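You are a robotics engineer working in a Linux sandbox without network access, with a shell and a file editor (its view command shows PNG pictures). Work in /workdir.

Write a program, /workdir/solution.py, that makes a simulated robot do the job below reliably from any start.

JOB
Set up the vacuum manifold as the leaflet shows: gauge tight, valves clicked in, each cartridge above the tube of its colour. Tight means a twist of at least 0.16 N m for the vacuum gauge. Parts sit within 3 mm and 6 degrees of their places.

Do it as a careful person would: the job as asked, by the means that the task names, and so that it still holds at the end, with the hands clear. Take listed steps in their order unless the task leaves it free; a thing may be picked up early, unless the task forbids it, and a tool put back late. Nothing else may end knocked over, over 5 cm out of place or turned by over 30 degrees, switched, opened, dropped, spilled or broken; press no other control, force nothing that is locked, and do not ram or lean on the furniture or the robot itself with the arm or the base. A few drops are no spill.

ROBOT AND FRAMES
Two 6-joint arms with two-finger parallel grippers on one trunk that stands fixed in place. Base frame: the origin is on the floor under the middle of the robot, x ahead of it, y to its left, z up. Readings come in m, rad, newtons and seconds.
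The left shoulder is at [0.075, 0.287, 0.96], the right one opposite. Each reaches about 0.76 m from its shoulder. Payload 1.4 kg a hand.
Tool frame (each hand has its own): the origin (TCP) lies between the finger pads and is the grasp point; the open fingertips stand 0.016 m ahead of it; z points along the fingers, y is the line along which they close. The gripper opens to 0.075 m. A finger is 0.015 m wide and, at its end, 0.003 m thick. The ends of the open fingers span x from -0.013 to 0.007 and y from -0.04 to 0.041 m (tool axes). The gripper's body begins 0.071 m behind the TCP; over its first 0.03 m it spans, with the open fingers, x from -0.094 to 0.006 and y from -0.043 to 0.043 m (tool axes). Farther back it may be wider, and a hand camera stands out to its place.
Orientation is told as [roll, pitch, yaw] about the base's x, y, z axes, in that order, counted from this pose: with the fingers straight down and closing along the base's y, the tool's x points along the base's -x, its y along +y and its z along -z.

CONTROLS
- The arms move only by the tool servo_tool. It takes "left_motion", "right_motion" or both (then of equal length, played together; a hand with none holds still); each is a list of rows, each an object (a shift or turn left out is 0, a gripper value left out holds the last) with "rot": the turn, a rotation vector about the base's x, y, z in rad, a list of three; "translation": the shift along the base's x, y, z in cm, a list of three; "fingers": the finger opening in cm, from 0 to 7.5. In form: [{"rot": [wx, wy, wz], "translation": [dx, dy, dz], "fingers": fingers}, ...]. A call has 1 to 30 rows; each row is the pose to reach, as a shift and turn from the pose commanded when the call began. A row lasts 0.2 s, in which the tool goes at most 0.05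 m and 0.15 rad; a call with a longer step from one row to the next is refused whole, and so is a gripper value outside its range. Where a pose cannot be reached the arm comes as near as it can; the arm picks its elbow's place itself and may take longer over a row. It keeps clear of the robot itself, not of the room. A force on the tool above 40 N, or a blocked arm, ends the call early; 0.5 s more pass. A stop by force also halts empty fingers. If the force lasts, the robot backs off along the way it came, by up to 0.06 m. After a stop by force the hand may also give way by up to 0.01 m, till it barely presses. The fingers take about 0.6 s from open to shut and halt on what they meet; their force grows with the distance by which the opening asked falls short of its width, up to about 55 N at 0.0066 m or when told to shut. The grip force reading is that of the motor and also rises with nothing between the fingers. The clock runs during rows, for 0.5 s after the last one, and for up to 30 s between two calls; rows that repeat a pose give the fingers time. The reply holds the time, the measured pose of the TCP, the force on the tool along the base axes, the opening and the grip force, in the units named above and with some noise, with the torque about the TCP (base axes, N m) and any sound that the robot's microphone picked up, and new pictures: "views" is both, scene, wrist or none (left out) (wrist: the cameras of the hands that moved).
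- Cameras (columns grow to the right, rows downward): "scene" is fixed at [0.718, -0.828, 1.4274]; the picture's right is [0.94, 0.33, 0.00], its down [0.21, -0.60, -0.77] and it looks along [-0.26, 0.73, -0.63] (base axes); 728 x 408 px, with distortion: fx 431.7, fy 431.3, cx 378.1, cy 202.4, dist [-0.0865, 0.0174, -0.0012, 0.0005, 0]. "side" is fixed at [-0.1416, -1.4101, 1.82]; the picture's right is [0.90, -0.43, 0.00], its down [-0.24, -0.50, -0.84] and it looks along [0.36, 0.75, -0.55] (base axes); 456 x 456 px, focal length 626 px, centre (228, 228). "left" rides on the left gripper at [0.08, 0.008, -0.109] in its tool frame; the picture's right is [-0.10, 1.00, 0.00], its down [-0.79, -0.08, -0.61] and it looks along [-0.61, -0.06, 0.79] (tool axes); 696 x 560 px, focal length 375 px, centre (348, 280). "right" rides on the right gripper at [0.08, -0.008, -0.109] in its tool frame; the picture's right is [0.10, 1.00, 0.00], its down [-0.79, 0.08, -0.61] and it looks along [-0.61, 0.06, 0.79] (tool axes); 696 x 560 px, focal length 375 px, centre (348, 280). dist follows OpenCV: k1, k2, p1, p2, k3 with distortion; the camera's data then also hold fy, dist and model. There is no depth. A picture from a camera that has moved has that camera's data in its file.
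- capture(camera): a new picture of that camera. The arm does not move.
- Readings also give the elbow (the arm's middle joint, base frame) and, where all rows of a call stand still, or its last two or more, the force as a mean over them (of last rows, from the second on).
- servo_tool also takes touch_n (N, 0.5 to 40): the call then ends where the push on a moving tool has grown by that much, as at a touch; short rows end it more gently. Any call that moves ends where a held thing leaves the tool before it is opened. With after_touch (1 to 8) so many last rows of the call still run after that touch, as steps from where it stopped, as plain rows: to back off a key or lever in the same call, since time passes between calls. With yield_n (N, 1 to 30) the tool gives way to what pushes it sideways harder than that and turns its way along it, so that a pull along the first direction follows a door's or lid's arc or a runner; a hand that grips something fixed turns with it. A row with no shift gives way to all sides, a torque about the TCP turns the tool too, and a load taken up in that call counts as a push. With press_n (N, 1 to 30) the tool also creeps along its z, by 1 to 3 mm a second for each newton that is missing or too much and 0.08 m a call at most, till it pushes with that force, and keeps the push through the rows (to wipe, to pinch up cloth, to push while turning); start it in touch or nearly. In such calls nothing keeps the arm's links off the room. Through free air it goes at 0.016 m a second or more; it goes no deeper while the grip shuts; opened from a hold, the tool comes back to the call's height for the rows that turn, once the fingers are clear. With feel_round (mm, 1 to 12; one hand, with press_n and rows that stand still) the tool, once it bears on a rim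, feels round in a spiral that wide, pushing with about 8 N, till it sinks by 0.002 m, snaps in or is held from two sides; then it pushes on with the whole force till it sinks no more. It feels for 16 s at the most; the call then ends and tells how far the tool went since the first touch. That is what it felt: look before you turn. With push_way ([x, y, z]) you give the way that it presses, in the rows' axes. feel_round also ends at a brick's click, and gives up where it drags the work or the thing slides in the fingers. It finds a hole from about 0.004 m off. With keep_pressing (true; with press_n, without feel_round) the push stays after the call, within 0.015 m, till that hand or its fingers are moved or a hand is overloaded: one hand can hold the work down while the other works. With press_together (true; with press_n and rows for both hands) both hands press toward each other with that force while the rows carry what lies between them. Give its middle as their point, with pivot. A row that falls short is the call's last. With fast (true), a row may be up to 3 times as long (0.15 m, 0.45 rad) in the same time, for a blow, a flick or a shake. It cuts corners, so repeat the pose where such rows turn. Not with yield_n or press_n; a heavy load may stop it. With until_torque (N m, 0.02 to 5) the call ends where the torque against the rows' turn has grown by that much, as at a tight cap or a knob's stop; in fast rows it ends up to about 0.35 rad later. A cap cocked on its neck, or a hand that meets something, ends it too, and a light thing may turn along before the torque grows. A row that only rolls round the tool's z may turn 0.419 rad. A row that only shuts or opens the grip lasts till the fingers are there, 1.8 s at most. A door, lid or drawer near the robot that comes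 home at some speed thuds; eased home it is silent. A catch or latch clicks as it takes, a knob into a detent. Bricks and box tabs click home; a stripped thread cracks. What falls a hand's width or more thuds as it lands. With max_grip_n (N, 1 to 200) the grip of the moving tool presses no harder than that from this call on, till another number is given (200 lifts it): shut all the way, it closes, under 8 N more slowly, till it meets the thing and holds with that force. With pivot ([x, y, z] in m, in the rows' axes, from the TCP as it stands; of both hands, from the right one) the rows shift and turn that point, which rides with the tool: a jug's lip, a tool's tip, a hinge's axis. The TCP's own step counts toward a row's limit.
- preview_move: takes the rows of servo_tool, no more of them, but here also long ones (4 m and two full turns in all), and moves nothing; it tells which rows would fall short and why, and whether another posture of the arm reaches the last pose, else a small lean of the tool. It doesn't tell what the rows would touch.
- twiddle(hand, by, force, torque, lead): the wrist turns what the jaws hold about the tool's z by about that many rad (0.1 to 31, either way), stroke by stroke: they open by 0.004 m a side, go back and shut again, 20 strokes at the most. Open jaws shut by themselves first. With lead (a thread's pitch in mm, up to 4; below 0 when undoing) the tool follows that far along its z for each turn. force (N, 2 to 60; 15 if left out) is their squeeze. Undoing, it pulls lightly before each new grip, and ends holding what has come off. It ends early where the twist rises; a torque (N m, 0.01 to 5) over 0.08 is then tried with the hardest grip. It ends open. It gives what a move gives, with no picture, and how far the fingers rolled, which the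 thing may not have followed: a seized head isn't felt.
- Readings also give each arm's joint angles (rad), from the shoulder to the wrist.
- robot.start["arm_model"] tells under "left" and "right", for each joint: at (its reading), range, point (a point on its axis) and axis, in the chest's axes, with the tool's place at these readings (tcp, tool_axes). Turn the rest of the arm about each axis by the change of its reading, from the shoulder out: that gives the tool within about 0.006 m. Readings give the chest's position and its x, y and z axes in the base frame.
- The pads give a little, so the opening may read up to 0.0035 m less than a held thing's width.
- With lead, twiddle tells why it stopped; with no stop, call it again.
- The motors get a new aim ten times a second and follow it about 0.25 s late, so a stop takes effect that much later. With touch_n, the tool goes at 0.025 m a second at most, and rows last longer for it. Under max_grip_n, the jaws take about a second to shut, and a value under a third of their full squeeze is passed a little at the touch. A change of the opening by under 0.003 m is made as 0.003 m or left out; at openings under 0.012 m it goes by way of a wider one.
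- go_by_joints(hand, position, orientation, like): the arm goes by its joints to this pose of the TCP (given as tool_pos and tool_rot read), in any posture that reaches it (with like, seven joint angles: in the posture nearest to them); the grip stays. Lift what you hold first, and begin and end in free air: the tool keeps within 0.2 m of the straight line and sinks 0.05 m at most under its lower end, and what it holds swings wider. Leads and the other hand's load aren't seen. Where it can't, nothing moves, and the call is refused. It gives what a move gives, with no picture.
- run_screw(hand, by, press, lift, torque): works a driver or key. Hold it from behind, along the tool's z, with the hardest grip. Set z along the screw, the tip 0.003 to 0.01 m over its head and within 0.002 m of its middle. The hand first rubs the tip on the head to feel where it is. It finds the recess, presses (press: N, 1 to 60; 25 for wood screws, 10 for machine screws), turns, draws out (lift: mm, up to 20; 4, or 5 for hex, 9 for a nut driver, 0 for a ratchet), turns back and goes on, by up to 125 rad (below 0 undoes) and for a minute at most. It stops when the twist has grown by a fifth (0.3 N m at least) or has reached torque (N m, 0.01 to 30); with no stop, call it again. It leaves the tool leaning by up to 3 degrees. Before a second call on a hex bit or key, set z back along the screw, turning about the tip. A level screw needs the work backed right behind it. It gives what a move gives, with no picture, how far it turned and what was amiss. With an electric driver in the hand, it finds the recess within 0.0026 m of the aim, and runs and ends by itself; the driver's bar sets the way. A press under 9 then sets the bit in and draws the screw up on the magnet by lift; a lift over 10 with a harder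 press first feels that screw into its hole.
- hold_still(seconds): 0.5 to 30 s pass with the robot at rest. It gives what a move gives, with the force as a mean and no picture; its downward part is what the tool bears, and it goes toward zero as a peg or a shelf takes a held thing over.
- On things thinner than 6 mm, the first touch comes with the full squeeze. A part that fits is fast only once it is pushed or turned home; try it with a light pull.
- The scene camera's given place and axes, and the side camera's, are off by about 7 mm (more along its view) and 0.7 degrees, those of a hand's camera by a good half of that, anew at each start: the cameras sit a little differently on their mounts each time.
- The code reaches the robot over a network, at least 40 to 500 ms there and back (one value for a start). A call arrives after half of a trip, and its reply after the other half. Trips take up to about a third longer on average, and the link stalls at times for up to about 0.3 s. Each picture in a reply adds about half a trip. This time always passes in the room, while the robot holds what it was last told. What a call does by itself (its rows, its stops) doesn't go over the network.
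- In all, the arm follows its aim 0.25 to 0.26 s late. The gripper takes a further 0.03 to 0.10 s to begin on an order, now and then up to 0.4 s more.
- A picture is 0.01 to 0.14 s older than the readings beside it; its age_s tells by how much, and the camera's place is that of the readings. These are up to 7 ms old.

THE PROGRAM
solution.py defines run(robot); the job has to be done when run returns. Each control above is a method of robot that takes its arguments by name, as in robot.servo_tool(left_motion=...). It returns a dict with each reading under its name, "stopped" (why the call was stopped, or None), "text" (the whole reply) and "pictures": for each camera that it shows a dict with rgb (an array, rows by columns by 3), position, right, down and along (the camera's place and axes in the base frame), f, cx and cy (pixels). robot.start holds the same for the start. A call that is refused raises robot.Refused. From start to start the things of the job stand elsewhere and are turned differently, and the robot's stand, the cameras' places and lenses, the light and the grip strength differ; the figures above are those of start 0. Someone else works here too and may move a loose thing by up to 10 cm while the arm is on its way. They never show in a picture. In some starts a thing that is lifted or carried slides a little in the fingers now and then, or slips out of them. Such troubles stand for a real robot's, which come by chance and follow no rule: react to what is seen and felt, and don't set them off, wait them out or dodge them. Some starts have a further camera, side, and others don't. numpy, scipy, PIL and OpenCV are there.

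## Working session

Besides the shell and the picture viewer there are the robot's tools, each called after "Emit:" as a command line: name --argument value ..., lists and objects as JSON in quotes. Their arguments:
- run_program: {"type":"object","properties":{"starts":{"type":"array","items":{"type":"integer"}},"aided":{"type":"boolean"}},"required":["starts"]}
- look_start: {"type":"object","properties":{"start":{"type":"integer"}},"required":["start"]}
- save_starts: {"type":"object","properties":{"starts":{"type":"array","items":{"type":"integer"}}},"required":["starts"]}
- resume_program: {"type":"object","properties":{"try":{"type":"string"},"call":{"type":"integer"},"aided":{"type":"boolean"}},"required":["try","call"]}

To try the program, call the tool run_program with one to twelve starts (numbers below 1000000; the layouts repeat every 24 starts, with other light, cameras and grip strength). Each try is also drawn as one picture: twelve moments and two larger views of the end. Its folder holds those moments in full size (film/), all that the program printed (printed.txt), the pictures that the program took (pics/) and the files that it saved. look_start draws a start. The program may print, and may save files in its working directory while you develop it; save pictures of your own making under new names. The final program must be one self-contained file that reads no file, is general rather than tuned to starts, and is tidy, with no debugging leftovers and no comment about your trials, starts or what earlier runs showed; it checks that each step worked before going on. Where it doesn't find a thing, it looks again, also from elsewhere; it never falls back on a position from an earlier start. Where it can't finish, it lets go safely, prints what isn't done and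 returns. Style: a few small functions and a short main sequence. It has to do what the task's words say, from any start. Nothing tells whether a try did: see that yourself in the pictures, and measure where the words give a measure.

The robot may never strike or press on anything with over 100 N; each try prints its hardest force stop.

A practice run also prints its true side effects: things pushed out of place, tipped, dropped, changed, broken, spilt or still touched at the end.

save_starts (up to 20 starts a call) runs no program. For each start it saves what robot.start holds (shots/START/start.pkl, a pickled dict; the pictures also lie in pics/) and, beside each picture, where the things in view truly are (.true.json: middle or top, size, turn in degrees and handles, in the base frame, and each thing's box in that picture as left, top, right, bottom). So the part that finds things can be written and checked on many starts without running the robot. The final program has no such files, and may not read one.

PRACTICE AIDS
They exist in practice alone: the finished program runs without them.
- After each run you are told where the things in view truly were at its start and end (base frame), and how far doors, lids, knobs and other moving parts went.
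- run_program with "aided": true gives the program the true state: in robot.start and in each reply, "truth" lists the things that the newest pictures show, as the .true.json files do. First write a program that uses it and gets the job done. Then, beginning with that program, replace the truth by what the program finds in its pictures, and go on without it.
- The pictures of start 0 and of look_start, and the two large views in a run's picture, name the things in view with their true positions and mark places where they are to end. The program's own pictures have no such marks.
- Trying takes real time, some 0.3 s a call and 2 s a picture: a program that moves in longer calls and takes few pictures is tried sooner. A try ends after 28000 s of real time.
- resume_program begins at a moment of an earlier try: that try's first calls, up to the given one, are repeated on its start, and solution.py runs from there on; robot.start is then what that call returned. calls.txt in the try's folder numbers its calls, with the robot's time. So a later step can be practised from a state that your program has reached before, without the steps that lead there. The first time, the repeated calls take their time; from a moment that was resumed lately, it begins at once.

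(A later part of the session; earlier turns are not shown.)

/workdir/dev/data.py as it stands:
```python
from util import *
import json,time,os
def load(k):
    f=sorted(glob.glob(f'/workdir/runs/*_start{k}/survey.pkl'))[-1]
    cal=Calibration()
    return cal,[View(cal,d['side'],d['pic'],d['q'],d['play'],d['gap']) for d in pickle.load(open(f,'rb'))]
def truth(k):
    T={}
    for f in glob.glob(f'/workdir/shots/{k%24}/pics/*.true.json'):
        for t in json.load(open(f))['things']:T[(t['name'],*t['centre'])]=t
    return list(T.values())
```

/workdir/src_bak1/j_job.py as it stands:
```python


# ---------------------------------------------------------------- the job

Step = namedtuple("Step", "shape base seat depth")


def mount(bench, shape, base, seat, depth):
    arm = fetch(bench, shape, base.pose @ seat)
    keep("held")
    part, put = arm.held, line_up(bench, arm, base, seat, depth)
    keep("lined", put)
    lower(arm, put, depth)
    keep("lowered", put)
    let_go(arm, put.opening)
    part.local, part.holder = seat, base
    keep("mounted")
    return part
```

```bash
cd /workdir; cat src/g_grasp.py src/h_bench.py
```

```text
# ---------------------------------------------------------------- planning grips

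BACK = 45 * MM
Hold = namedtuple("Hold", "cost grip point width")
Station = namedtuple("Station", "cost tool opening part short")
Plan = namedtuple("Plan", "cost room hold pick put")
COST = itemgetter(0)
ASKEW = sorted(((yaw / 18) ** 2 + (roll / 12) ** 2, np.radians(yaw), np.radians(roll))
               for yaw in (0, -15, 15, -30, 30, -45, 45) for roll in (0, -8, 8, -16, 16, -24, 24, -32, 32))


def holds(shape):
    """The ways to hold a shape: how awkward, the tool's pose in its axes, the point and the width held."""
    def ways(points, turns, leans, width, depth, cost=0.0):
        return [Hold(cost + (lean / 70) ** 2, shift(*point) @ way @ turn(y=np.radians(lean)) @ DOWN @ shift(MM, 0, -depth * MM),
                     point, width * MM) for point in np.array(points) * MM for way in turns for lean in leans]

    upright, level = range(-40, 41, 10), [np.eye(4)]
    along, across = [np.eye(4), turn(z=np.pi)], [turn(z=np.pi / 2), turn(z=-np.pi / 2)]
    if shape is TANK:
        return ways([(0, y, 88) for y in (-43.5, 43.5)], along, upright, 8, 2)
    if shape is RACK:
        return ways([(x, 0, 80) for x in (-95, 95)], across, upright, 10, 4)
    if shape is COVER:
        return [hold for x in range(-60, 61, 20) for hold in ways([(x, 0, 43)], along, upright, 26, 9.5, (x / 30) ** 2)]
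    if shape is GAUGE:
        return ways([(0, 0, 22)], level, range(-50, 51, 10), 35.6, 7)
    if shape in TUBES:
        return ways([(0, 0, 68)], level, range(-50, 51, 10), 16, 6) + ways([(0, 0, 60)], level, (-65, -90, 90), 16, 9, 2)
    leans = -55, -65, -75, -90, -105, -120, -130, 55, 70, 90, 110, 130
    if shape is VALVE:
        endwise = [turn(x=np.pi / 2), turn(x=-np.pi / 2)]
        return (ways([(0, 0, 21)], level, leans, 14, 9) + ways([(0, 0, 24)], level, upright, 14, 9)
                + ways([(0, y, 15.5) for y in (-5, 5)], endwise, range(-120, -59, 15), 31, 9, 6))
    return [hold for z, cost in ((26, 0), (40, 0.5), (58, 1.5)) for hold in ways([(0, 0, z)], level, leans, 14, 9, cost)]


def spins(shape, pose):
    """The turns about its own axis that make no difference to a shape in that pose."""
    if shape in (TANK, RACK, COVER):
        return [pose @ turn(z=spin) for spin in (0, np.pi)[:1 + (shape is RACK)]]
    if pose[2, 2] > 0.9:
        return [pose @ turn(z=spin) for spin in np.arange(24) * np.pi / 12]
    return [frame(way * UP, pose[:3, 2], pose[:3, 3]) for way in (1, -1)]


def pinches(shape, pose, hold, askew):
    """Tool poses for a hold, easiest first. A loose part may be taken askew: the closing fingers set it straight."""
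    floor = pose[2, 3] + 35 * MM if shape is COVER else TABLE - 0.5 * MM
    tips = np.array([(x, y * (hold.width / 2 + 2.2 * MM), 16 * MM) for x in (-4 * MM, 6 * MM) for y in (1, -1)])
    starts = [(spun, spun @ hold.grip, shift(*apply(spun, hold.point))) for spun in spins(shape, pose)]
    for cost, yaw, roll in askew:
        for spun, tool, pivot in starts:
            tool = pivot @ turn(z=yaw) @ turn(*roll * unit(np.cross(tool[:3, 1], UP))) @ inv(pivot) @ tool
            short = max(floor - apply(tool, tips)[:, 2].min(), 0) / max(-tool[2, 2], 0.01)
            if tool[2, 2] < 0.3 and short < 5.2 * MM:
                yield Station(cost, tool @ shift(z=-short), hold.width / np.cos(yaw) + 20 * MM * abs(np.tan(yaw)), spun, short)


def strain(arm, tool, rise):
    """How near a grip at this tool pose, with the ways to and from it, takes the joints to their stops."""
    postures = []
    for pose in tool, shift(z=rise) @ tool, tool @ shift(z=-BACK):
        postures.append(arm.solve(pose))
        if postures[-1] is None:
            return np.inf
    leeway = np.min([arm.leeway(posture) for posture in postures], axis=0)
    return np.sum((0.15 / leeway) ** 2) + 0.1 * np.sum((postures[0][4:] - (np.pi / 2, 0)) ** 2)


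def crowding(room, tool, opening, rise):
    """How near the arm comes to other things there; small lying parts may be nudged."""
    least = np.array([-3 * MM if thing.shape in SLIM and thing.pose[2, 2] < 0.9 else 0.3 * MM for thing in room.things])
    gaps = np.inf
    for pose in tool, tool @ shift(z=-BACK / 2), tool @ shift(z=-BACK), shift(z=rise / 2) @ tool, shift(z=rise) @ tool:
        posture = room.arm.solve(pose)
        if posture is None or ((gaps := np.minimum(gaps, room.gaps(posture, opening))) < least).any():
            return np.inf
    return 2 * np.sum(np.maximum(1 - gaps[1:] / (6 * MM), 0) ** 2)


def station(room, shape, pose, hold, limit, askew=ASKEW[:1]):
    """The easiest way, below a limit of cost, for an arm to have a part at that pose in that hold; or None."""
    rise, best = rise_from(room.things, pose), None
    ways = itertools.takewhile(lambda way: way.cost < limit, pinches(shape, pose, hold, askew))
    for way in ways:
        cost = way.cost + strain(room.arm, way.tool, rise)
        for spare, aside in (14, 0), (7, 0), (12, 4), (12, -4):
            if cost + abs(aside) / 4 < limit:
                tool, opening = way.tool @ shift(y=aside * MM), way.opening + spare * MM
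                total = cost + abs(aside) / 4 + crowding(room, tool, opening, rise)
                if total < limit:
                    limit, best = total - 0.2, way._replace(cost=total, tool=tool, opening=opening)
    return best


def rise_from(things, pose):
    """How far a part has to go up from a pose to be free of what it stands in."""
    tops = [thing.pose[2, 3] + thing.shape.bounds[1, 2] for thing in things
            if thing.shape in (TANK, COVER, STAND, VALVE) and thing.pose[2, 3] < pose[2, 3] - 2 * MM
            and (np.abs(apply(inv(thing.pose), pose[:3, 3])[:2]) < thing.shape.bounds[1, :2]).all()]
    return max(25 * MM, max(tops, default=0) + 15 * MM - pose[2, 3])


def picks(bench, part, limit, choice=None):
    """For each arm and hold that can take the part up: a plan without its end; easiest and least tried first."""
    askew, plans = ASKEW if part.shape is COVER or part.pose[2, 2] < 0.9 else ASKEW[:1], []
    for room, hold in itertools.product([bench.room(arm, PARK) for arm in bench.arms], choice or holds(part.shape)):
        cost = hold.cost + 2 * bench.tries[part, room.arm, hold.cost]
        if pick := station(room, part.shape, part.pose, hold, limit - cost, askew):
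            plans.append(Plan(cost + pick.cost, room, hold._replace(grip=hold.grip @ shift(z=-pick.short)), pick, None))
    return sorted(plans, key=COST)


def finish(plans, shape, goal, limit):
    """The easiest of these plans that also brings the part to the goal, or None."""
    best = None
    for plan in plans:
        if plan.cost < limit and (put := station(plan.room, shape, goal, plan.hold, limit - plan.cost)):
            limit = plan.cost + put.cost
            best = plan._replace(cost=limit, put=put)
    return best


# ---------------------------------------------------------------- the bench

PARK = np.array([-0.6, 0.1, 1.8, 1.4, 1.5, 0.0])
SURVEY = np.array([[-0.1, 0.2, 1.8, 0.6, 2.0, -1.4], [-0.3, 0.4, 1.3, 1.4, 1.5, -0.9], [-0.4, 0.2, 1.8, 1.4, 1.4, -0.5],
                   [-0.4, 0.4, 1.5, 1.1, 1.4, 1.2], [-0.3, 0.0, 2.0, 0.8, 1.3, 1.3], [0.4, -0.1, 2.2, 1.1, 2.2, -1.2],
                   [0.3, 0.6, 1.2, 1.4, 1.7, -0.4], [0.8, 0.4, 1.5, 1.3, 1.8, -0.3], [0.8, 0.6, 1.2, 1.3, 2.2, -1.5],
                   [0.9, 0.6, 1.2, 0.8, 1.8, -1.3], [0.7, 0.2, 1.9, 0.5, 1.2, 1.5], [0.5, 0.6, 1.2, 1.1, 0.9, 1.4]])
SLIPS = [(turn(y=angle), shift(z=along * MM)) for angle in (0, -0.15, 0.15, -0.3, 0.3, -0.5, 0.5) for along in (0, -7, 7)]


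class Bench:
    """The two arms and what they know of the things on the table."""

    def __init__(self, robot):
        self.calibration, self.random = Calibration(), np.random.default_rng(0)
        self.arms = [Arm(robot, side, self.calibration) for side in SIGN]
        self.kit = [Thing(shape, np.eye(4)) for shape in KIT]
        self.tries, self.surveys, self.surveying, self.home = Counter(), 0, False, None
        for thing in self.kit:
            thing.lose()

    @property
    def things(self):
        return [thing for thing in self.kit if not thing.root.lost]

    def other(self, arm):
        return self.arms[arm is self.arms[0]]

    def loose(self, shape):
        if things := [thing for thing in self.things if thing.shape is shape and not thing.holder]:
            return things
        raise Astray(f"no {shape.name} is to be seen")

    def room(self, arm, *postures, squeeze=0.0):
        """The room for an arm, with the other one where it is or in the given postures."""
        other, things = self.other(arm), self.kit + [UNSEEN] if self.surveying else self.things
        body = [piece for posture in postures or [other.posture] for piece in other.body(posture, other.gap)]
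        return Room(arm, FURNITURE + [thing for thing in things if thing is not arm.held], body, squeeze)

    def travel(self, arm, posture):
        """Swings an arm to a posture; the other one makes way if it has to."""
        if norm(posture - arm.posture) < 0.03:
            return
        other = self.other(arm)
        try:
            way = self.room(arm).route(posture)
        except NoWay:
            other.follow(self.room(other).route(PARK))
            way = self.room(arm).route(posture)
        arm.follow(way)

    def look(self, arm):
        view, other = arm.look(), self.other(arm)
        view.blockers = other.body(other.posture, other.gap)
        return view

    def observe(self, arm, points, postures=(), across=None, but=()):
        """Takes an arm to where its camera sees the points well, clear of the other arm's coming postures."""
        room, mount, other = self.room(arm, *postures), self.calibration.mount(arm.side), self.other(arm)
        blockers = other.body(other.posture, other.gap) + [thing for thing in self.things if thing not in but]
        postures = [arm.posture] + [arm.solve(camera @ inv(mount)) for camera in cameras_on(points.mean(0), self.random)]
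        ways, best = [], (np.inf, PARK)
        for posture in (posture for posture in postures if posture is not None and arm.leeway(posture).min() > 0.05):
            camera = arm.tool(posture) @ mount
            (x, y, z), ray = apply(inv(camera), points).T, unit(points.mean(0) - camera[:3, 3])
            framed = (np.abs(x) < 0.8 * z) & (0.15 * z < -y) & (-y < 0.65 * z)
            cost = 8 * abs(z.mean()) + 8 * (1 - framed.mean()) + 2 * (ray[2] + 0.5) ** 2 + 0.4 * norm(posture - arm.posture) ** 0.25
            ways.append((cost + (0 if across is None else 2 * (unit(ray[:2]) @ unit(across[:2])) ** 2), posture, camera))
        for cost, posture, camera in itertools.takewhile(lambda way: way[0] < best[0], sorted(ways, key=COST)):
            if room.gaps(posture, arm.gap).min() > 10 * MM:
                cost += 5 * np.any([thing.hides(camera[:3, 3], points) for thing in blockers], axis=0).mean()
                best = min(best, (cost, posture), key=COST)
        self.travel(arm, best[1])

    def refit(self, arm, views, things):
        """Fits things, and what the arm holds, to views of which the first is that arm's own."""
        part, reaches = arm.held, (12, 8, 5, 3, 2, 1.5)
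        if part:
            part.holder, things = views[0], things + [part]
        adjust(views, things, reaches, self.things, slack=3)
        if part:
            if part.match < 0.55:
                reconsider(views, part, [twist @ part.local @ along for twist, along in SLIPS], self.things)
                adjust(views, things, reaches[2:], self.things, slack=3)
            part.holder = arm
        arm.residue = views[0].residue

    def survey(self):
        """Views all over the table, each time from other places, and of where missing things were last."""
        views, self.surveying = [], True
        for arm in (arm for arm in self.arms if not arm.held):
            with suppress(NoWay):
                self.travel(self.other(arm), PARK)
            postures = SURVEY + self.random.normal(0, 0.12 * bool(self.surveys), SURVEY.shape)
            for posture in postures[::-SIGN[arm.side]]:
                with suppress(NoWay):
                    if arm.leeway(posture).min() > -0.02 and self.room(arm).gaps(posture, OPEN).min() > 10 * MM:
                        self.travel(arm, posture)
                        views.append(self.look(arm))
            for thing in [thing for thing in self.kit if thing.lost and thing.centre[2] > TABLE][:2]:
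                with suppress(NoWay):
                    self.observe(arm, thing.centre + 0.06 * circle(8))
                    views.append(self.look(arm))
        self.surveys, self.surveying = self.surveys + 1, False
        return views


def cameras_on(target, random):
    """Camera poses all round a point, which have it in the clear part of their picture."""
    for bearing, dip, roll, distance in random.uniform((0, 0.15, 0, 0.17), (2 * np.pi, 1.3, 2 * np.pi, 0.45), (4000, 4)):
        ray = np.array([np.cos(bearing) * np.cos(dip), np.sin(bearing) * np.cos(dip), -np.sin(dip)])
        yield frame(UP, ray, target - distance * ray) @ turn(z=roll) @ turn(x=-0.36)


def confirmed(views, thing, things):
    """Whether the views still show a thing where it was."""
    others = [other for other in things if other is not thing]
    again = fitted(views, Thing(thing.shape, thing.pose, freedom(thing.shape)), others)
    if again.match > 0.5:
        thing.local = again.local
    return again.match > 0.5


def take_stock(bench):
    """Looks the table over and finds anew each loose thing that is missing or has moved."""
    views = bench.survey()
    for found in calibrate(views) if not bench.things else ():
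        bench.kit[KIT.index(found.shape)] = found
    for shape in dict.fromkeys(KIT):
        loose = sorted((thing for thing in bench.kit if thing.shape is shape and not thing.holder), key=lambda thing: not thing.lost)
        if missing := [thing for thing in loose if thing.lost or not confirmed(views, thing, bench.things)]:
            others = [thing for thing in bench.things if thing.root not in missing]
            for thing, found in zip(missing, search(views, shape, others, [thing.pose for thing in missing])):
                log("found", shape.name, found.match, found.centre, found.pose[2, 2], (found.centre - thing.centre) * (thing.centre[2] > TABLE) / MM)
                thing.local, thing.lost = found.local, False
    log("stock", len(views), "missing", [thing.shape.name for thing in bench.kit if thing.lost], stock=views)
```

```bash
cd /workdir; cat src/i_handling.py
```

```text
# ---------------------------------------------------------------- taking up

IN_HAND = np.array([0.002, 0.0005, 0.002, 0.02, 0.06, 0.02])
END_FOR_END = shift(z=40 * MM) @ turn(x=np.pi)
LEAST_MATCH, LIGHT_GRIP, FULL_GRIP = 0.4, 25, 200


def plan_for(bench, part, goal):
    """The easiest plan that brings a part to the goal, or None; and all the ways to take it up."""
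    for pick_limit, limit in (5, 8), (25, 14):
        ways = picks(bench, part, pick_limit)
        if plan := finish(ways, part.shape, goal, limit):
            break
    return plan, ways


def spot(bench, arm, part):
    """Fits a part to a close look; gives the motion from where it was thought to be."""
    before, views, part.doubt = part.pose, [bench.look(arm)], UPRIGHT
    bench.refit(arm, views, [part])
    if part.shape is VALVE and before[2, 2] < 0.9:
        reconsider(views, part, [before @ END_FOR_END], bench.things)
        bench.refit(arm, views, [part])
    log("spot", part.match, part.seen, (part.pose - before)[:3, 3] / MM, np.degrees(rotvec(part.pose @ inv(before))), views=views, things=[part])
    if part.match < LEAST_MATCH:
        part.local = part.local @ inv(part.pose) @ before
        if part.shape is not TANK:
            part.lose()
        raise Astray(f"the {part.shape.name} isn't where it was")
    return part.pose @ inv(before)


def approach(bench, part, plan):
    """Brings the hand to a part as planned, by a look from close by; gives its station there."""
    if any(arm.held for arm in bench.arms):
        raise NoWay("a hand is still full")
    arm, pick = plan.room.arm, plan.pick
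    log("plan", part.shape.name, arm.side, plan.cost, plan.hold.point / MM, plan.hold.cost, plan.pick.cost)
    bench.tries[part, arm, plan.hold.cost] += 1
    arm.opening, arm.heard = min(pick.opening, OPEN), ""
    bench.travel(arm, arm.reach(pick.tool @ shift(z=-BACK)))
    moved = spot(bench, arm, part)
    tool = moved @ pick.tool
    if norm((tool - pick.tool)[:3, 3]) > 12 * MM or norm(rotvec(moved)) > 0.25:
        raise Trouble(f"the {part.shape.name} lies otherwise than it seemed")
    arm.glide(tool @ shift(z=-BACK / 2), calm=False)
    arm.settle(tool, 1.5 * MM)
    return pick._replace(tool=tool, part=moved @ pick.part)


def grasp(bench, part, plan, force):
    arm, pick = plan.room.arm, approach(bench, part, plan)
    arm.grip(0, force)
    log("grip", arm.gap / MM, (arm.pose - pick.tool)[:3, 3] / MM)
    if abs(arm.gap - plan.hold.width) > 4 * MM:
        let_go(arm, pick.opening)
        raise Astray(f"the grip on the {part.shape.name} failed")
    return arm, pick


def let_go(arm, opening):
    """Opens the hand where it is, without strain, and draws it back."""
    tool, arm.droop = arm.pose, np.zeros(6)
    arm.glide(tool, calm=False)
    arm.grip(opening)
    arm.glide(tool @ shift(z=-BACK), calm=False)


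def lift(bench, arm):
    arm.glide(shift(z=rise_from(bench.things, arm.held.pose)) @ arm.pose, calm=False)


def take(bench, part, plan):
    arm, _ = grasp(bench, part, plan, FULL_GRIP if part.shape in (RACK, COVER) else LIGHT_GRIP)
    part.local, part.holder, part.doubt, arm.held = inv(plan.hold.grip), arm, IN_HAND, part
    lift(bench, arm)
    bench.refit(arm, views := [bench.look(arm)], [])
    log("in hand", arm.gap / MM, part.match, part.seen, (part.local - inv(plan.hold.grip))[:3, 3] / MM, np.degrees(rotvec(part.local @ plan.hold.grip)), views=views, things=[part])
    return arm


def fetch(bench, shape, goal):
    """Takes up a loose part of this shape in a way that suits the goal; gives the arm."""
    for arm in bench.arms:
        if arm.held and arm.held.shape is shape:
            return arm
    for _ in range(4):
        options = []
        for part in sorted(bench.loose(shape), key=lambda part: sum(bench.tries[key] for key in bench.tries if part in key)):
            plan, ways = plan_for(bench, part, goal)
            if plan:
                return take(bench, part, plan)
            options.append((ways[0].cost if ways else np.inf, part, ways))
        relocate(bench, *min(options, key=COST)[1:])
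    raise Trouble(f"no grip on the {shape.name} suits its place")


# ---------------------------------------------------------------- putting in

ASIDE = np.vstack([np.zeros(3), 1.5 * MM * circle(4)])
PROUD = {GAUGE: 4.3 * MM, VALVE: 1 * MM}
SNUG = np.array([0.0003, 0.0003, 0.0003, 0.005, 0.005, 0.001])


def put_station(bench, arm, goal):
    """How the arm gets what it holds to the goal, if need be with a squeeze; or None."""
    grip = inv(arm.held.local)
    way_in = partial(station, shape=arm.held.shape, pose=goal, hold=Hold(0, grip, grip[:3, 3], arm.gap), limit=np.inf)
    return way_in(bench.room(arm, PARK)) or way_in(bench.room(arm, PARK, squeeze=2 * MM))


def landmarks(base):
    """The things by which a seat is found in the pictures."""
    things = [base.holder, base] if base.shape is VALVE else [base]
    for thing, doubt in zip(things, (KNOWN, SNUG)):
        thing.doubt = doubt
    return things


def line_up(bench, arm, base, seat, depth):
    """Brings the held part over its seat, by the cameras of both hands; gives the tool's station, or None."""
    part, other, marks = arm.held, bench.other(arm), landmarks(base)
    if not (put := put_station(bench, arm, base.pose @ seat)):
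        raise NoWay(f"the {part.shape.name} lies badly in the hand")
    seat, rise, over = inv(base.pose) @ put.part, rise_from(bench.things, put.part), shift(z=depth + 12 * MM)
    coming = [arm.reach(pose) for pose in (shift(z=rise) @ put.tool, put.tool, put.tool @ shift(z=-BACK))]
    bench.travel(arm, coming[0])
    arm.glide(over @ put.tool)
    foot = part.shape.skin[part.shape.skin[:, 2] < 30 * MM]
    mouth = np.vstack([apply(shift(z=z) @ put.part, foot[::1 + len(foot) // 20]) for z in (0, depth)])
    bench.observe(other, mouth, coming, mouth.mean(0) - (arm.pose @ MOUNTS[arm.side])[:3, 3], (part, *marks))
    for _ in range(4):
        bench.refit(arm, views := [bench.look(arm), bench.look(other)], marks)
        tool, miss = base.pose @ seat @ inv(part.local), inv(over @ base.pose @ seat) @ part.pose
        log("line up", part.match, [mark.match for mark in marks], miss[:3, 3] / MM, np.degrees(rotvec(miss)), "vs plan", (tool - put.tool)[:3, 3] / MM, views=views, things=[part, *marks])
        if marks[0].match < LEAST_MATCH:
            raise Astray(f"the {marks[0].shape.name} isn't where it was")
        if part.match < 0.3:
            raise NoWay(f"it isn't clear how the {part.shape.name} lies in the hand")
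        if norm((tool - put.tool)[:3, 3]) > 12 * MM or norm(rotvec(tool @ inv(put.tool))) > 0.15:
            break
        arm.settle(over @ tool, 1.5 * MM)
        if norm(miss[:3, 3]) < 3 * MM:
            return put._replace(tool=tool, part=base.pose @ seat)
    return None


def lower(arm, put, depth):
    """Lowers the held part into its seat, a little aside each time that it catches; tells whether it is in."""
    def above():
        return (arm.held.pose - put.part)[2, 3]

    def sinks(tool, height):
        for push in None, (-2 * UP, arm.held.local[:3, 3]):
            arm.glide(shift(z=height) @ tool, push=push, step=4 * MM)
            log("  lowered", height, bool(push), (arm.held.pose - put.part)[:3, 3] / MM, np.degrees(rotvec(arm.held.pose @ inv(put.part))))
            if above() < max(height + 2 * MM, PROUD.get(arm.held.shape, 0)) + 2 * MM * bool(push or height > 0):
                return True
        return False

    for aside in ASIDE:
        tool = shift(*aside) @ put.tool
        if all(sinks(tool, height) for height in (depth - 9 * MM, -MM)[depth < 15 * MM:]):
            return True
        arm.glide(shift(z=above() + 4 * MM) @ tool)
    arm.glide(shift(z=depth + 12 * MM) @ put.tool, calm=False)
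    return False


def insert(bench, arm, base, seat, depth):
    """Puts the held part into a seat of that depth; gives the tool's station."""
    for _ in range(4):
        if (put := line_up(bench, arm, base, seat, depth)) and lower(arm, put, depth):
            return put
    raise NoWay(f"the {arm.held.shape.name} doesn't go in")


# ---------------------------------------------------------------- setting aside

SPARE_AREA = np.array([[0.31, -0.46], [0.60, 0.44]])


def spare_places(bench, part, keep_clear=()):
    """Free places for a part, those first where it lies best for the next grip."""
    others = [thing for thing in bench.things if thing is not part] + list(keep_clear)
    if part.shape in TUBES:
        slots = (bench.loose(STAND)[0].pose @ slot for slot in SLOTS)
        yield from (slot for slot in slots if overlap(Thing(part.shape, slot), others) < 0.4)
        return
    heights = np.array([thing.pose[2, 3] - TABLE + thing.shape.bounds[1, 2] * max(thing.pose[2, 2], 0.2) for thing in others])
    needs, places = 15 * MM + heights.clip(max=0.11) * (0.1 if part.shape in (COVER, RACK) else 0.7), []
    for x, y, yaw in bench.random.uniform((*SPARE_AREA[0], -np.pi), (*SPARE_AREA[1], np.pi), (3000, 3)):
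        out = min((np.array([x, y, 0.96]) - shoulder(side) for side in SIGN), key=norm)
        best = bench.kit[KIT.index(TANK)].pose[:3, 0] if part.shape in (COVER, RACK) else unit(out)
        awry = 0 if part.shape is GAUGE else 1 - best @ turn(z=yaw)[:3, 0]
        places.append((4 * awry + ((norm(out) - 0.38) / 0.1) ** 2, shift(x, y) @ turn(z=yaw) @ resting(part.shape)))
    for _, place in sorted(places, key=COST):
        points = apply(place, part.shape.skin[::3])
        inside = (points[:, :2] > SPARE_AREA[0] - 20 * MM).all() and (points[:, :2] < SPARE_AREA[1] + 20 * MM).all()
        if inside and all(other.distance(points, need).min() >= need for other, need in zip(others, needs)):
            yield place


def set_down(bench, arm, places):
    """Leaves what the arm holds at the first of the places that it can reach."""
    part = arm.held
    if not (put := next((put for put in map(partial(put_station, bench, arm), places) if put and put.cost < 12), None)):
        raise NoWay(f"there is no place for the {part.shape.name}")
    if part.shape in TUBES:
        stand = bench.loose(STAND)[0]
        put = insert(bench, arm, stand, inv(stand.pose) @ put.part, 16 * MM)
    else:
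        bench.travel(arm, arm.reach(shift(z=25 * MM) @ put.tool))
        bench.refit(arm, [bench.look(arm)], [])
        arm.glide(put.part @ inv(part.local))
    part.local, part.holder, arm.held = put.part, None, None
    let_go(arm, put.opening)
    log("set down", part.shape.name, part.centre)


def relocate(bench, part, ways, keep_clear=()):
    """Moves a part to where it is out of the way and easier to take."""
    for place in spare_places(bench, part, keep_clear) if ways else ():
        if plan := finish(ways, part.shape, place, ways[0].cost + 5):
            return set_down(bench, take(bench, part, plan), itertools.chain([place], spare_places(bench, part, keep_clear)))
    raise Astray(f"no hand gets at the {part.shape.name}")


# ---------------------------------------------------------------- sliding the tank

WORK_DISTANCE, NEAR_ENOUGH = 0.40, 25 * MM


def inspect(bench, tank):
    """Looks at the tank and at all that is mounted on it with both cameras."""
    parts = [thing for thing in bench.things if thing.root is tank]
    points = np.vstack([apply(part.pose, part.shape.skin[::60]) for part in parts])
    for arm in bench.arms:
        bench.observe(arm, points, but=parts)
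    for part in parts:
        part.doubt = SNUG if part.mounted else UPRIGHT
    bench.refit(bench.arms[0], views := [bench.look(arm) for arm in bench.arms], parts)
    log("inspect", tank.pose[:2, 3], np.degrees(heading(tank.pose[:3, 0])), [(part.shape.name[:7], round(part.match, 2), part.seen) for part in parts], views=views, things=parts)
    if max(part.match for part in parts if part.shape in (TANK, COVER)) < LEAST_MATCH:
        raise Astray("the tank isn't where it was")
    for part in parts:
        if part.shape in CARTRIDGES and part.seen > 20 and part.match < 0.25:
            part.lose()
            raise Astray(f"the {part.shape.name} has left its valve")


def slide(bench, arm, tank, goal, force, opening):
    """Slides the tank, which the hand grips or touches, over the table to the goal."""
    start, way = arm.pose, (goal - tank.pose)[:3, 3] * (1, 1, 0)
    arm.glide(shift(*way) @ start, calm=False, push=(force * unit(way), np.zeros(3)), step=5 * MM)
    log("slid", way / MM, (arm.pose - start)[:3, 3] / MM, np.degrees(rotvec(arm.pose @ inv(start))))
    tank.local = shift(*(arm.pose - start)[:2, 3]) @ tank.pose
    let_go(arm, opening)
    inspect(bench, tank)


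def draw_near(bench, tank):
    """Draws the tank towards the robot, so that the hands reach its top and the parts behind it."""
    stands = [thing for thing in bench.things if thing.shape is STAND]
    ghosts = (Thing(TANK, shift(x=-way) @ tank.pose) for way in np.arange(0, tank.pose[0, 3] - WORK_DISTANCE, 5 * MM))
    lane = list(itertools.takewhile(lambda ghost: all(separation(stand, ghost) > 8 * MM for stand in stands), ghosts))
    if len(lane) * 5 * MM < NEAR_ENOUGH:
        return
    lane, bench.home = lane[::-6], tank.pose if bench.home is None else bench.home
    for part in [thing for thing in bench.things if thing.shape in (*SLIM, GAUGE, COVER) and not thing.holder]:
        need = (8 if part.shape is COVER else 22) * MM
        if separation(part, lane[0]) < need or min(separation(part, ghost) for ghost in lane) < 6 * MM:
            relocate(bench, part, picks(bench, part, 25), lane)
    if not (plan := plan_for(bench, tank, lane[0].pose)[0]):
        raise Astray("no hand gets at the tank")
    arm, pick = grasp(bench, tank, plan, FULL_GRIP)
    slide(bench, arm, tank, lane[0].pose, 9.5, pick.opening)


def separation(one, other):
    return other.distance(apply(one.pose, one.shape.skin)).min()


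def touches(way):
    """The ways to set the shut fingertips before the tank's wall, to push it straight that way (in its axes)."""
    outward = -np.sign(way[1])
    point = np.array([np.clip(-47.5 * way[0] / abs(way[1]), -80, 80), 47.5 * outward, 50]) * MM
    before = shift(*point) @ turn(z=-outward * np.pi / 2) @ shift(x=-10 * MM)
    return [Hold(2 * yaw ** 2 + (lean - 1.2) ** 2, before @ turn(z=yaw) @ turn(y=-lean) @ DOWN @ turn(z=spin) @ shift(z=-16 * MM), point, 0)
            for yaw in (0, -0.4, 0.4, -0.8, 0.8) for lean in (0.5, 0.7, 0.9, 1.1) for spin in (0, -0.8, 0.8, -1.57, 1.57)]


def push_back(bench):
    """Pushes the tank back to where it stood."""
    if bench.home is None:
        return
    tank = bench.loose(TANK)[0]
    for _ in range(3):
        if norm(way := (bench.home - tank.pose)[:3, 3]) < NEAR_ENOUGH:
            return
        plans = [(plan.cost + strain(plan.room.arm, shift(*way) @ plan.pick.tool, 0), plan)
                 for plan in picks(bench, tank, 25, touches(way @ tank.pose[:3, :3]))]
        cost, plan = min(plans, key=COST, default=(np.inf, None))
        if cost == np.inf:
            raise Astray("no hand gets at the tank")
        arm, pick = plan.room.arm, approach(bench, tank, plan._replace(pick=plan.pick._replace(opening=2 * MM)))
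        arm.glide(shift(*10 * MM * unit(way)) @ pick.tool, calm=False)
        slide(bench, arm, tank, bench.home, 12, pick.opening)
```

```bash
cd /workdir; cat src/j_job.py; cat dev/harness.py dev/job.py dev/build.py
```

```text
# ---------------------------------------------------------------- making parts fast

TIGHT, CLEAR_OF_GAUGE = 0.2, 46 * MM


def leave(bench, arm, part, put):
    part.fast = True


def push_home(bench, arm, part, put):
    arm.press((inv(put.tool) @ put.part)[:3, 3], 8)
    part.fast = True


def click(bench, arm, part, put):
    """Presses a valve till it snaps in, if this grip is strong enough for that."""
    tip = (inv(put.tool) @ put.part)[:3, 3]
    try:
        for force in (25, 32) if arm.strength(arm.pose, tip) > 24 else ():
            if "snap" not in arm.heard:
                arm.grip(0)
                arm.press(tip, force)
                log("pressed", "snap" in arm.heard, (arm.pose - put.tool)[:3, 3] / MM, arm.gap / MM)
    finally:
        part.fast = "snap" in arm.heard


def arc(room, put, way):
    """The tool's poses as it turns one way about the part's axis, as far as it freely can."""
    poses = []
    for angle in np.arange(0.1, 1.6, 0.1):
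        pose = put.part @ turn(z=way * angle) @ inv(put.part) @ put.tool
        posture = room.arm.solve(pose)
        if posture is None or room.arm.leeway(posture).min() < 0.15 or room.gaps(posture, CLEAR_OF_GAUGE).min() < MM:
            break
        poses.append(pose)
    return poses


def screw(bench, arm, part, put):
    """Turns the gauge on, stroke by stroke, till it stands a twist well over what is asked for."""
    def twists(force):
        arm.grip(CLEAR_OF_GAUGE)
        arm.glide(*stroke[::-1], calm=False)
        if force:
            arm.grip(0, force)
        for half in np.array_split(stroke, 2):
            arm.glide(*half, calm=False)
            yield arm.reply[arm.side + "_wrist_torque"][2]

    bench.travel(bench.other(arm), PARK)
    room = bench.room(arm)
    onward = [put.tool] + arc(room, put, -1)
    stroke = arc(room, put, 1)[::-1] + onward
    log("stroke", len(stroke), len(onward))
    if len(stroke) < 6:
        return
    arm.glide(*onward, calm=False)
    friction = np.array(list(twists(0)))
    for turned in np.arange(0, 6, 0.1 * (len(stroke) - 1) / (2 * np.pi)):
        twist = list(twists(max(28, 7 * turned))) - friction
        log("twist", turned, friction, twist, arm.gap / MM, (arm.pose - stroke[-1])[:3, 3] / MM)
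        part.fast = arm.gap > 30 * MM and twist.min() > TIGHT
        if part.fast or arm.gap < 30 * MM:
            break
    arm.grip(CLEAR_OF_GAUGE)
    arm.glide(*onward[::-1], calm=False)


def regrip(bench, part):
    """Grips a part in its seat anew; a valve so that the arm can press hard."""
    def weakness(plan):
        return 30 - min(30, plan.room.arm.strength(plan.pick.tool, inv(plan.hold.grip)[:3, 3])) if part.shape is VALVE else 0

    if not (plans := picks(bench, part, 25)):
        raise Astray(f"no hand gets at the {part.shape.name}")
    return grasp(bench, part, min(plans, key=lambda plan: plan.cost + weakness(plan)), FULL_GRIP)


def check_seat(bench, arm, part):
    """Sees whether a part that was let go sits at its place."""
    seat, part.doubt = shift(*np.multiply(part.place, MM)), SEATED
    views, part.local = [bench.look(arm), bench.look(bench.other(arm))], seat
    bench.refit(arm, views, [*landmarks(part.holder), part])
    miss = inv(seat) @ part.local
    log("seated", part.shape.name, part.fast, part.match, part.seen, miss[:3, 3] / MM, np.degrees(rotvec(miss)), views=views, things=[part, part.holder])
    if part.match < 0.3 or not part.shape in (GAUGE, VALVE) and (norm(miss[:3, 3]) > 4 * MM or miss[2, 2] < np.cos(0.12)):
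        part.lose()
        raise Astray(f"the {part.shape.name} doesn't sit at its place")
    part.local = seat


# ---------------------------------------------------------------- the job

def mount(bench, shape, base, place, depth, fasten=leave):
    """Sees to it that a part of this shape sits fast at a place (mm) of the base; gives the part."""
    part, seat = next((thing for thing in bench.kit if thing.holder is base and thing.place == place), None), shift(*np.multiply(place, MM))
    for _ in range(3):
        if part and part.fast:
            return part
        keep("mount", shape.name)
        if part:
            arm, put = regrip(bench, part)
        else:
            arm = fetch(bench, shape, base.pose @ seat)
            part, put = arm.held, insert(bench, arm, base, seat, depth * MM)
            part.local, part.holder, part.place, arm.held = seat, base, place, None
        fasten(bench, arm, part, put)
        let_go(arm, max(put.opening, arm.opening))
        check_seat(bench, arm, part)
    raise Trouble(f"the {shape.name} isn't fast")


def assemble(bench):
    """The steps of the leaflet; those that are done are passed over."""
    tank = bench.loose(TANK)[0]
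    rack = mount(bench, RACK, tank, (0, 0, 11), 98)
    draw_near(bench, tank)
    for tube, x in zip(TUBES, PLACES):
        mount(bench, tube, rack, (x, 0, 4), 48)
    cover = mount(bench, COVER, tank, (0, 0, 83), 26)
    mount(bench, GAUGE, cover, (110, 0, 42), 8.5, screw)
    valves = [mount(bench, VALVE, cover, (x, 0, 42), 9, click) for x in PLACES]
    for cartridge, valve in zip(CARTRIDGES, valves):
        mount(bench, cartridge, valve, (0, 0, 21), 10, push_home)
    keep("assembled")
    inspect(bench, tank)


def look_round(bench):
    take_stock(bench)
    if any(thing.lost for thing in bench.kit):
        take_stock(bench)


def empty_hands(bench):
    for arm in bench.arms:
        if arm.held:
            set_down(bench, arm, spare_places(bench, arm.held))


def park(bench):
    for arm in bench.arms:
        bench.travel(arm, PARK)


def recover(bench, trouble):
    """Frees the hands from what they are at, and deals with the trouble's cause."""
    for arm in bench.arms:
        with suppress(NoWay):
            if arm.held:
                lift(bench, arm)
            elif not arm.opening:
                let_go(arm, arm.gap + 14 * MM)
    if isinstance(trouble, Astray):
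        take_stock(bench)
    if isinstance(trouble, NoWay):
        empty_hands(bench)


def persist(bench, task, patience=7):
    """Does a task, and takes it up again after each trouble for as long as the job gets on."""
    failures, trouble = Counter(), None
    while True:
        try:
            if trouble:
                recover(bench, trouble)
            return task(bench)
        except Trouble as new:
            trouble, done, bench.surveying = new, sum(thing.fast for thing in bench.kit), False
            failures[done] += 1
            log("TROUBLE", type(trouble).__name__, trouble, trouble=trouble)
            print(f"{task.__name__}: {trouble}")
            if failures[done] == patience:
                print(f"{task.__name__}: given up")
                return recover_quietly(bench)


def recover_quietly(bench):
    with suppress(Trouble):
        recover(bench, None)


def run(robot):
    bench = Bench(robot)
    for task in look_round, assemble, empty_hands, push_back, park:
        persist(bench, task)
    if left := [thing.shape.name for thing in bench.kit if not thing.fast and thing.shape not in (TANK, STAND, LEAFLET)]:
        print("Not done:", ", ".join(left))
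from data import *
import traceback
class Proxy:
    def __init__(s,robot):s._r=robot;s.last=robot.start;s.n=0;s.start=robot.start;s.Refused=robot.Refused
    def __getattr__(s,name):
        f=getattr(s._r,name)
        def call(**k):
            r=f(**k);s.n+=1;s.last=r if 't' in r else s.last
            if r.get('stopped'):log('STOP',r['stopped'])
            for l in r['text'].split('\n'):
                if l.startswith('heard'):log('  ',l)
            return r
        return call
def which(robot):
    p=np.r_[robot.start['left_tool_pos'],robot.start['right_tool_pos']]
    return min(range(24),key=lambda k:norm(p-np.r_[(d:=pickle.load(open(f'/workdir/shots/{k}/start.pkl','rb')))['left_tool_pos'],d['right_tool_pos']]))
def stocked(robot,k):
    cal,B=undump(f'/workdir/dev/x{k}.pkl')
    b=Bench(robot);b.calibration.values=cal.values;b.surveys=1
    for t in B:
        i=next(i for i,o in enumerate(b.kit) if o.shape is t.shape and o.lost);b.kit[i]=t
    return b
T0=time.time();CUR={}
def fmt(x):
    if isinstance(x,np.ndarray):return '['+' '.join('%g'%v for v in np.round(x,3 if np.abs(x).max()<1 else 1))+']'
    if isinstance(x,(list,tuple)):return '('+' '.join(map(fmt,x))+')'
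    return '%g'%round(float(x),3 if abs(x)<.1 else 2) if isinstance(x,(float,np.floating)) else str(x)
def log(*a,views=None,things=None,stock=None,trouble=None):
    r=CUR['robot'];b=CUR['bench']
    line=' '.join(map(fmt,('[%d %ds %ds %ds]'%(r.n,getattr(r,'last',{}).get('t',0),time.time()-T0,time.process_time()),*a)))
    if trouble:line+=' @ '+'<'.join(f.name for f in traceback.extract_tb(trouble.__traceback__)[::-1])
    open('log.txt','a').write(line+'\n')
    if views:
        ims=[overlay(v,things,s=620,others=b.things,pad=25) for v in views];cv2.imwrite('o%04d.jpg'%r.n,mont(ims,2))
    if stock:
        cv2.imwrite('stock%04d.jpg'%r.n,ortho(stock,b.things,box=(.78,.2,.58,-.6),g=.0015))
core.log=log
def keep(name,*extra):
    b,r=CUR['bench'],CUR['robot'];dump((b,r.n),'ck%04d.pkl'%r.n);log('CHECKPOINT',name,*extra)
core.keep=keep
def begin(robot,ck=None,stock=False):
    """fresh start (with stored stock), or a resumed one"""
    t=robot.start.get('t',-1);robot=Proxy(robot)
    if ck:b,robot.n=undump(glob.glob('/workdir/runs/%s_*/ck%s.pkl'%tuple(ck.split('/')))[0],robot)
    elif t==0:b=stocked(robot,which(robot)) if stock else Bench(robot)
    else:
        for f in sorted(glob.glob('/workdir/runs/*/ck*.pkl'),reverse=True):
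            try:b,n=undump(f,robot)
            except Exception:continue
            if min(abs(a.reply['t']-t) for a in b.arms)<1e-6 and all(norm(np.subtract(a.reply[a.side+'_tool_pos'],robot.start[a.side+'_tool_pos']))<.004 for a in b.arms):break
        else:raise Exception('no checkpoint')
        robot.n=n;print('from',f)
    CUR.update(bench=b,robot=robot);cv2.setNumThreads(1)
    return b
_refit=Bench.refit
def refit(b,arm,views,things,*a,**k):
    if CUR.get('record',1):dump((b,arm,views,things,CUR['robot'].last.get('truth')),'fit%04d.pkl'%CUR['robot'].n)
    return _refit(b,arm,views,things,*a,**k)
Bench.refit=refit
_survey=Bench.survey
def survey(b):
    v=_survey(b)
    if CUR.get('record',1):dump((b,v),'sv%04d.pkl'%CUR['robot'].n)
    return v
Bench.survey=survey
def tru(name,near=None,cam='scene'):
    r=CUR['robot'];T=[t for t in r.capture(camera=cam).get('truth',[]) if name in t['name']]
    if near is not None:T=sorted(T,key=lambda t:norm(t['centre']-near))[:1]
    return [(t['centre'],t['yaw'],t['tilt']) for t in T]
def brief(r):
    return ' | '.join(l for l in r['text'].split('\n') if not any(k in l for k in('joint angles','elbow','chest','tool_rot','tool_pos')))
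from harness import *
def tasks(b):
    for task in ((look_round,) if not b.surveys else ())+(assemble,empty_hands,push_back,park):persist(b,task)
    log('END',[t.shape.name for t in b.kit if not t.fast and t.shape not in (TANK,STAND,LEAFLET)])
def run(robot):tasks(begin(robot))
"""build.py: core.py only; build.py NAME: stub for dev/NAME.py; build.py final: solution.py"""
import glob,sys
s=''.join(open(f).read() for f in sorted(glob.glob('/workdir/src/*.py')))
open('/workdir/dev/core.py','w').write(s)
if sys.argv[1:]==['final']:open('/workdir/solution.py','w').write(s)
elif sys.argv[1:]:open('/workdir/solution.py','w').write(f"import sys;sys.path.insert(0,'/workdir/dev')\nfrom {sys.argv[1]} import run\n")
```

```bash
cd /workdir; cat src/b_shapes.py src/c_parts.py
```

```text
# ---------------------------------------------------------------- shapes (figures in mm)

class Shape:
    """Convex solids, for hiding and clearance, and the edges that a picture shows of them.

    Each edge has a look: the picture channel that rises towards the edge's inner side.
    """

    def __init__(self, name="", clear=False):
        self.name, self.clear, self.solids, self.lines, self.rounds, self.rings = name, clear, [], [], [], []

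    def solid(self, corners, look=None):
        corners = np.array(corners, float) * MM
        hull = ConvexHull(corners)
        planes = np.unique(hull.equations.round(6), axis=0)
        self.solids.append((planes, corners[hull.vertices]))
        on = np.abs(corners @ planes[:, :3].T + planes[:, 3]) < 0.005 * MM
        for i, j in itertools.combinations(hull.vertices if look else (), 2):
            faces = planes[on[i] & on[j], :3]
            if len(faces) == 2 and faces[0] @ faces[1] < 0.97:
                self.lines.append((corners[i], corners[j], faces, look))
        return self

    def box(self, xs, ys, zs, look=None, bevel=0):
        cuts = ((bevel, 0), (0, bevel)) if bevel else ((0, 0),)
        return self.solid([(x - np.sign(x) * u, y - np.sign(y) * v, z)
                           for x in xs for y in ys for z in zs for u, v in cuts], look)

    def wires(self, xs, ys, zs):
        """The edges of a box of glass."""
        self.lines += [(a, b, np.vstack([np.eye(3), -np.eye(3), faces]), "any")
                       for a, b, faces, _ in Shape().box(xs, ys, zs, "any").lines]
        return self

    def round(self, profile, look=None, at=np.eye(4)):
        """A convex solid of revolution, from its (radius, z) profile."""
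        self.solid(apply(at, [(r * MM * np.cos(a), r * MM * np.sin(a), z * MM) for r, z in profile
                              for a in np.arange(12) * np.pi / 6]) / MM)
        if look:
            self.rounds.append((np.array(profile) * MM, at, look))
        return self

    def ring(self, x, y, z, radius, look):
        self.rings.append((np.array([x, y, z]) * MM, radius * MM, look))
        return self

    @cached_property
    def bounds(self):
        corners = np.vstack([corners for _, corners in self.solids])
        return np.array([corners.min(0), corners.max(0)])

    @cached_property
    def skin(self):
        """Points all over its surface; they lie closer on small solids."""
        patches = []
        for _, corners in self.solids:
            step = np.clip(norm(np.ptp(corners, axis=0)) / 10, 3 * MM, 14 * MM)
            points = np.vstack([corners] + [mesh(corners[face], step / 2) for face in ConvexHull(corners).simplices])
            patches += [corners, points[np.unique((points / step).round(), axis=0, return_index=True)[1]]]
        return np.unique(np.vstack(patches), axis=0)

    def may_hide(self, eye, points):
        rays, middle = points - eye, self.bounds.mean(0) - eye
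        along = (rays @ middle / (rays ** 2).sum(1)).clip(0, 1)
        return not self.clear and (norm(rays * along[:, None] - middle, axis=1) < norm(np.ptp(self.bounds, axis=0)) / 2).any()

    def edges(self, eye, step):
        """Yields points, tangents, outward directions and the look of the edges seen from eye."""
        for a, b, faces, look in self.lines:
            facing = faces @ unit(eye - (a + b) / 2)
            if facing.max() > 0.05 and norm(b - a) > step:
                points, out = np.linspace(a, b, 2 * int(norm(b - a) / step) + 1)[1::2], faces.sum(0)
                top = faces[:, 2].argmax()
                if look != "light":
                    yield points, b - a, out, look if facing.min() < 0 else "any"
                elif faces[top, 2] > 0.4 and facing[top] > 0.05:
                    yield points, b - a, out - (out @ faces[top]) * faces[top], look
        for centre, radius, look in self.rings:
            out = circle(max(10, int(2 * np.pi * radius / step)))
            if unit(eye - centre)[2] > 0.2:
                yield centre + radius * out, np.cross(UP, out), out, look
        for profile, at, look in self.rounds:
            for points, tangents, out in outline(profile, apply(inv(at), eye), step):
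                yield apply(at, points), tangents @ at[:3, :3].T, out @ at[:3, :3].T, look


def mesh(triangle, step):
    count = int(norm(np.ptp(triangle, axis=0)) / step) + 1
    return np.array([(i, j, count - i - j) for i in range(count + 1) for j in range(count + 1 - i)]) @ triangle / count


def circle(count):
    angles = np.arange(count) * 2 * np.pi / count
    return np.column_stack([np.cos(angles), np.sin(angles), 0 * angles])


def outline(profile, eye, step):
    """The silhouette of a convex solid of revolution: its flanks and parts of its rims."""
    slopes = [(0, -1)] + [unit(np.array([z1 - z0, r0 - r1])) for (r0, z0), (r1, z1) in zip(profile, profile[1:])] + [(0, 1)]
    for (r0, z0), (r1, z1), (nr, nz) in zip(profile, profile[1:], slopes[1:]):
        cosine = (r0 - nz / nr * (eye[2] - z0)) / max(np.hypot(eye[0], eye[1]), 1e-9)
        for way in (1, -1) if abs(cosine) < 1 else ():
            angle = heading(eye) + way * np.arccos(cosine)
            out = np.array([np.cos(angle), np.sin(angle), 0])
            a, b = r0 * out + z0 * UP, r1 * out + z1 * UP
            yield np.linspace(a, b, 2 * max(1, int(norm(b - a) / step)) + 1)[1::2], b - a, nr * out + nz * UP
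    for (r, z), below, above in zip(profile, slopes, slopes[1:]):
        out = circle(max(10, int(2 * np.pi * r / step)))
        points = r * out + z * UP
        one, other = (nr * out + nz * UP for nr, nz in (below, above))
        rim = ((eye - points) * one).sum(1) * ((eye - points) * other).sum(1) < 0
        yield points[rim], np.cross(UP, out)[rim], (one + other)[rim]


def finger(s):
    pad = [(x, s * y, z) for x, y, z in ((6, 0, 16), (6, 2.2, 16), (-4, 0, 16), (-4, 2.2, 16), (6.5, 0.6, -15),
                                         (6.5, 7.5, -15), (-28, 0.6, -15), (-28, 7.5, -15))]
    middle = [(x, s * y, z) for x, y, z in ((6.5, 0.6, -15), (6.5, 7.5, -15), (-28, 0.6, -15), (-28, 7.5, -15),
                                            (7, 2, -42), (7, 21, -42), (-56, 2, -42), (-56, 21, -42))]
    root = [(x, s * y, z) for x, y, z in ((7, 2, -42), (7, 21, -42), (-56, 2, -42), (-56, 21, -42), (7, 2, -56), (7, 25, -56),
                                          (-94, 2, -54), (-94, 25, -54), (7, 2, -71), (7, 25, -71), (-94, 2, -71), (-94, 25, -71))]
    return Shape().solid(pad, "dark").solid(middle).solid(root)


FINGERS = {s: finger(s) for s in (1, -1)}
PALM = Shape().box((-94, 7), (-43, 43), (-92, -62))
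LINKS = {6: Shape().box((-97, 9), (-46, 46), (-95, -60)).round([(34, -198), (34, -92)], at=shift(-44 * MM))
         .solid([(x, y, z) for x, z in ((88, -97), (104, -119), (83, -135), (67, -114)) for y in (-30, 30)])
         .box((-15, 75), (-13, 13), (-125, -109)),
         3: Shape().box((-45, 58), (-40, 40), (-112, 36)).box((30, 92), (-32, 32), (-106, -42)), 2: Shape().box((-40, 245), (-42, 42), (-10, 95))}
MOUNTS = {side: frame(np.array([-0.0975 * s, 0.9952, 0]), np.array([-0.6087, -0.0597 * s, 0.7912]), (0.08, 0.008 * s, -0.109))
          for side, s in SIGN.items()}
COLOURS = ("red", "yellow", "green", "blue", "purple")
PLACES = np.arange(-60, 61, 30)


def tank_shape():
    tank, nozzle = Shape("tank", clear=True), shift(z=41.7 * MM) @ turn(y=np.pi / 2)
    tank.box((-130, 130), (-47.5, 47.5), (0, 11)).box((-116, -43), (-47.7, -47.5), (16, 31), "yellow")
    tank.wires((-130, 130), (-47.5, 47.5), (5, 109)).wires((-122, 122), (-39.5, 39.5), (11, 109))
    for s in (1, -1):
        tank.box((-130, 130), (s * 39.5, s * 47.5), (0, 109)).box((s * 122, s * 130), (-47.5, 47.5), (0, 109))
        tank.ring(s * 116.2, 33.6, 3, 9.4, "dark").ring(s * 116.2, -33.6, 3, 9.4, "dark")
    return tank.round([(10.8, 130), (10.8, 142)], "red", nozzle).round([(3.7, 142), (3.7, 160)], "red", nozzle)


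def rack_shape():
    rack = Shape("rack").box((-120.5, 120.5), (-38, 38), (0, 3.6), "light", bevel=6)
    rack.box((-90, 90), (-16, 16), (46, 52), "any").box((-85, 85), (-15, 15), (3.6, 10), "any")
    rack.box((90, 100), (-16, 16), (3.6, 92), "any").box((-100, -90), (-16, 16), (3.6, 92), "any")
    for x in PLACES:
        rack.ring(x, 0, 52, 8.3, "any")
    return rack


def cover_shape():
    cover, stud = Shape("cover").box((-135, 135), (-52.5, 52.5), (26, 34), "light"), shift(110 * MM)
    cover.box((-80, 80), (-13, 13), (34, 51), "any").box((-121, 121), (-38.5, 38.5), (0, 26))
    for x in PLACES:
        cover.ring(x, 0, 51, 2.55, "dark")
    return cover.round([(7.9, 34), (7.9, 42)], "yellow", stud).round([(3.9, 42), (3.9, 50.5)], "yellow", stud)


def stand_shape():
    stand = Shape("stand").box((-105, 105), (-75, 75), (0, 20), "any", bevel=2)
    for x, y in STAND_HOLES:
        stand.ring(x, y, 20, 2.5, "dark")
    return stand


def tube_shape(colour):
    return Shape(colour + " tube").round([(3, 0), (6, 2.5), (7.9, 7), (8, 78)], colour)


def cartridge_shape(colour):
    cartridge = Shape(colour + " cartridge").round([(1, 0), (2.2, 1.5), (2.3, 10)], colour)
    cartridge.round([(6.1, 10.2), (7.05, 14.7)], colour).round([(7.05, 14.7), (7.05, 30.7)], "light")
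    return cartridge.round([(7.05, 30.7), (7.05, 71.3)], colour).round([(9.8, 71.3), (9.8, 73)], colour)


def leaflet_shape():
    sheet = Shape("leaflet").solid([(x, y, z) for x, z in ((0, 0), (175, 300), (240, 0)) for y in (-211, 211)])
    face, foot, slope = np.array([-0.87, 0, 0.5]), np.array([0, 211, 3]) * MM, np.array([50, 0, 87]) * MM
    sheet.lines.append((foot, foot * (1, -1, 1), np.array([face, -UP]), "light"))
    for corner in foot, foot * (1, -1, 1):
        sheet.lines.append((corner, corner + slope, np.array([face, 0.3 * unit(corner) - face]), "light"))
    return sheet


STAND_HOLES = list(itertools.product(range(-80, 81, 40), (-52, 52)))
TANK, RACK, COVER, STAND, LEAFLET = tank_shape(), rack_shape(), cover_shape(), stand_shape(), leaflet_shape()
TUBES, CARTRIDGES = [tube_shape(c) for c in COLOURS], [cartridge_shape(c) for c in COLOURS]
VALVE = Shape("valve").round([(1, 0), (2.2, 1.5), (2.35, 9)], "dark").round([(6.8, 9.1), (6.8, 31)], "dark")
SLIM = [*TUBES, *CARTRIDGES, VALVE]
GAUGE = (Shape("gauge").round([(8.4, 0), (8.4, 14)], "yellow").round([(17.8, 14), (17.8, 29)], "dark")
         .ring(0, 0, 30, 16.3, "light"))
KIT = [COVER, RACK, TANK, STAND, LEAFLET, GAUGE, *TUBES, *CARTRIDGES, *[VALVE] * 5]
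SLOTS = [shift(x * MM, 0, 4 * MM) for x in range(-80, 81, 40)]
```

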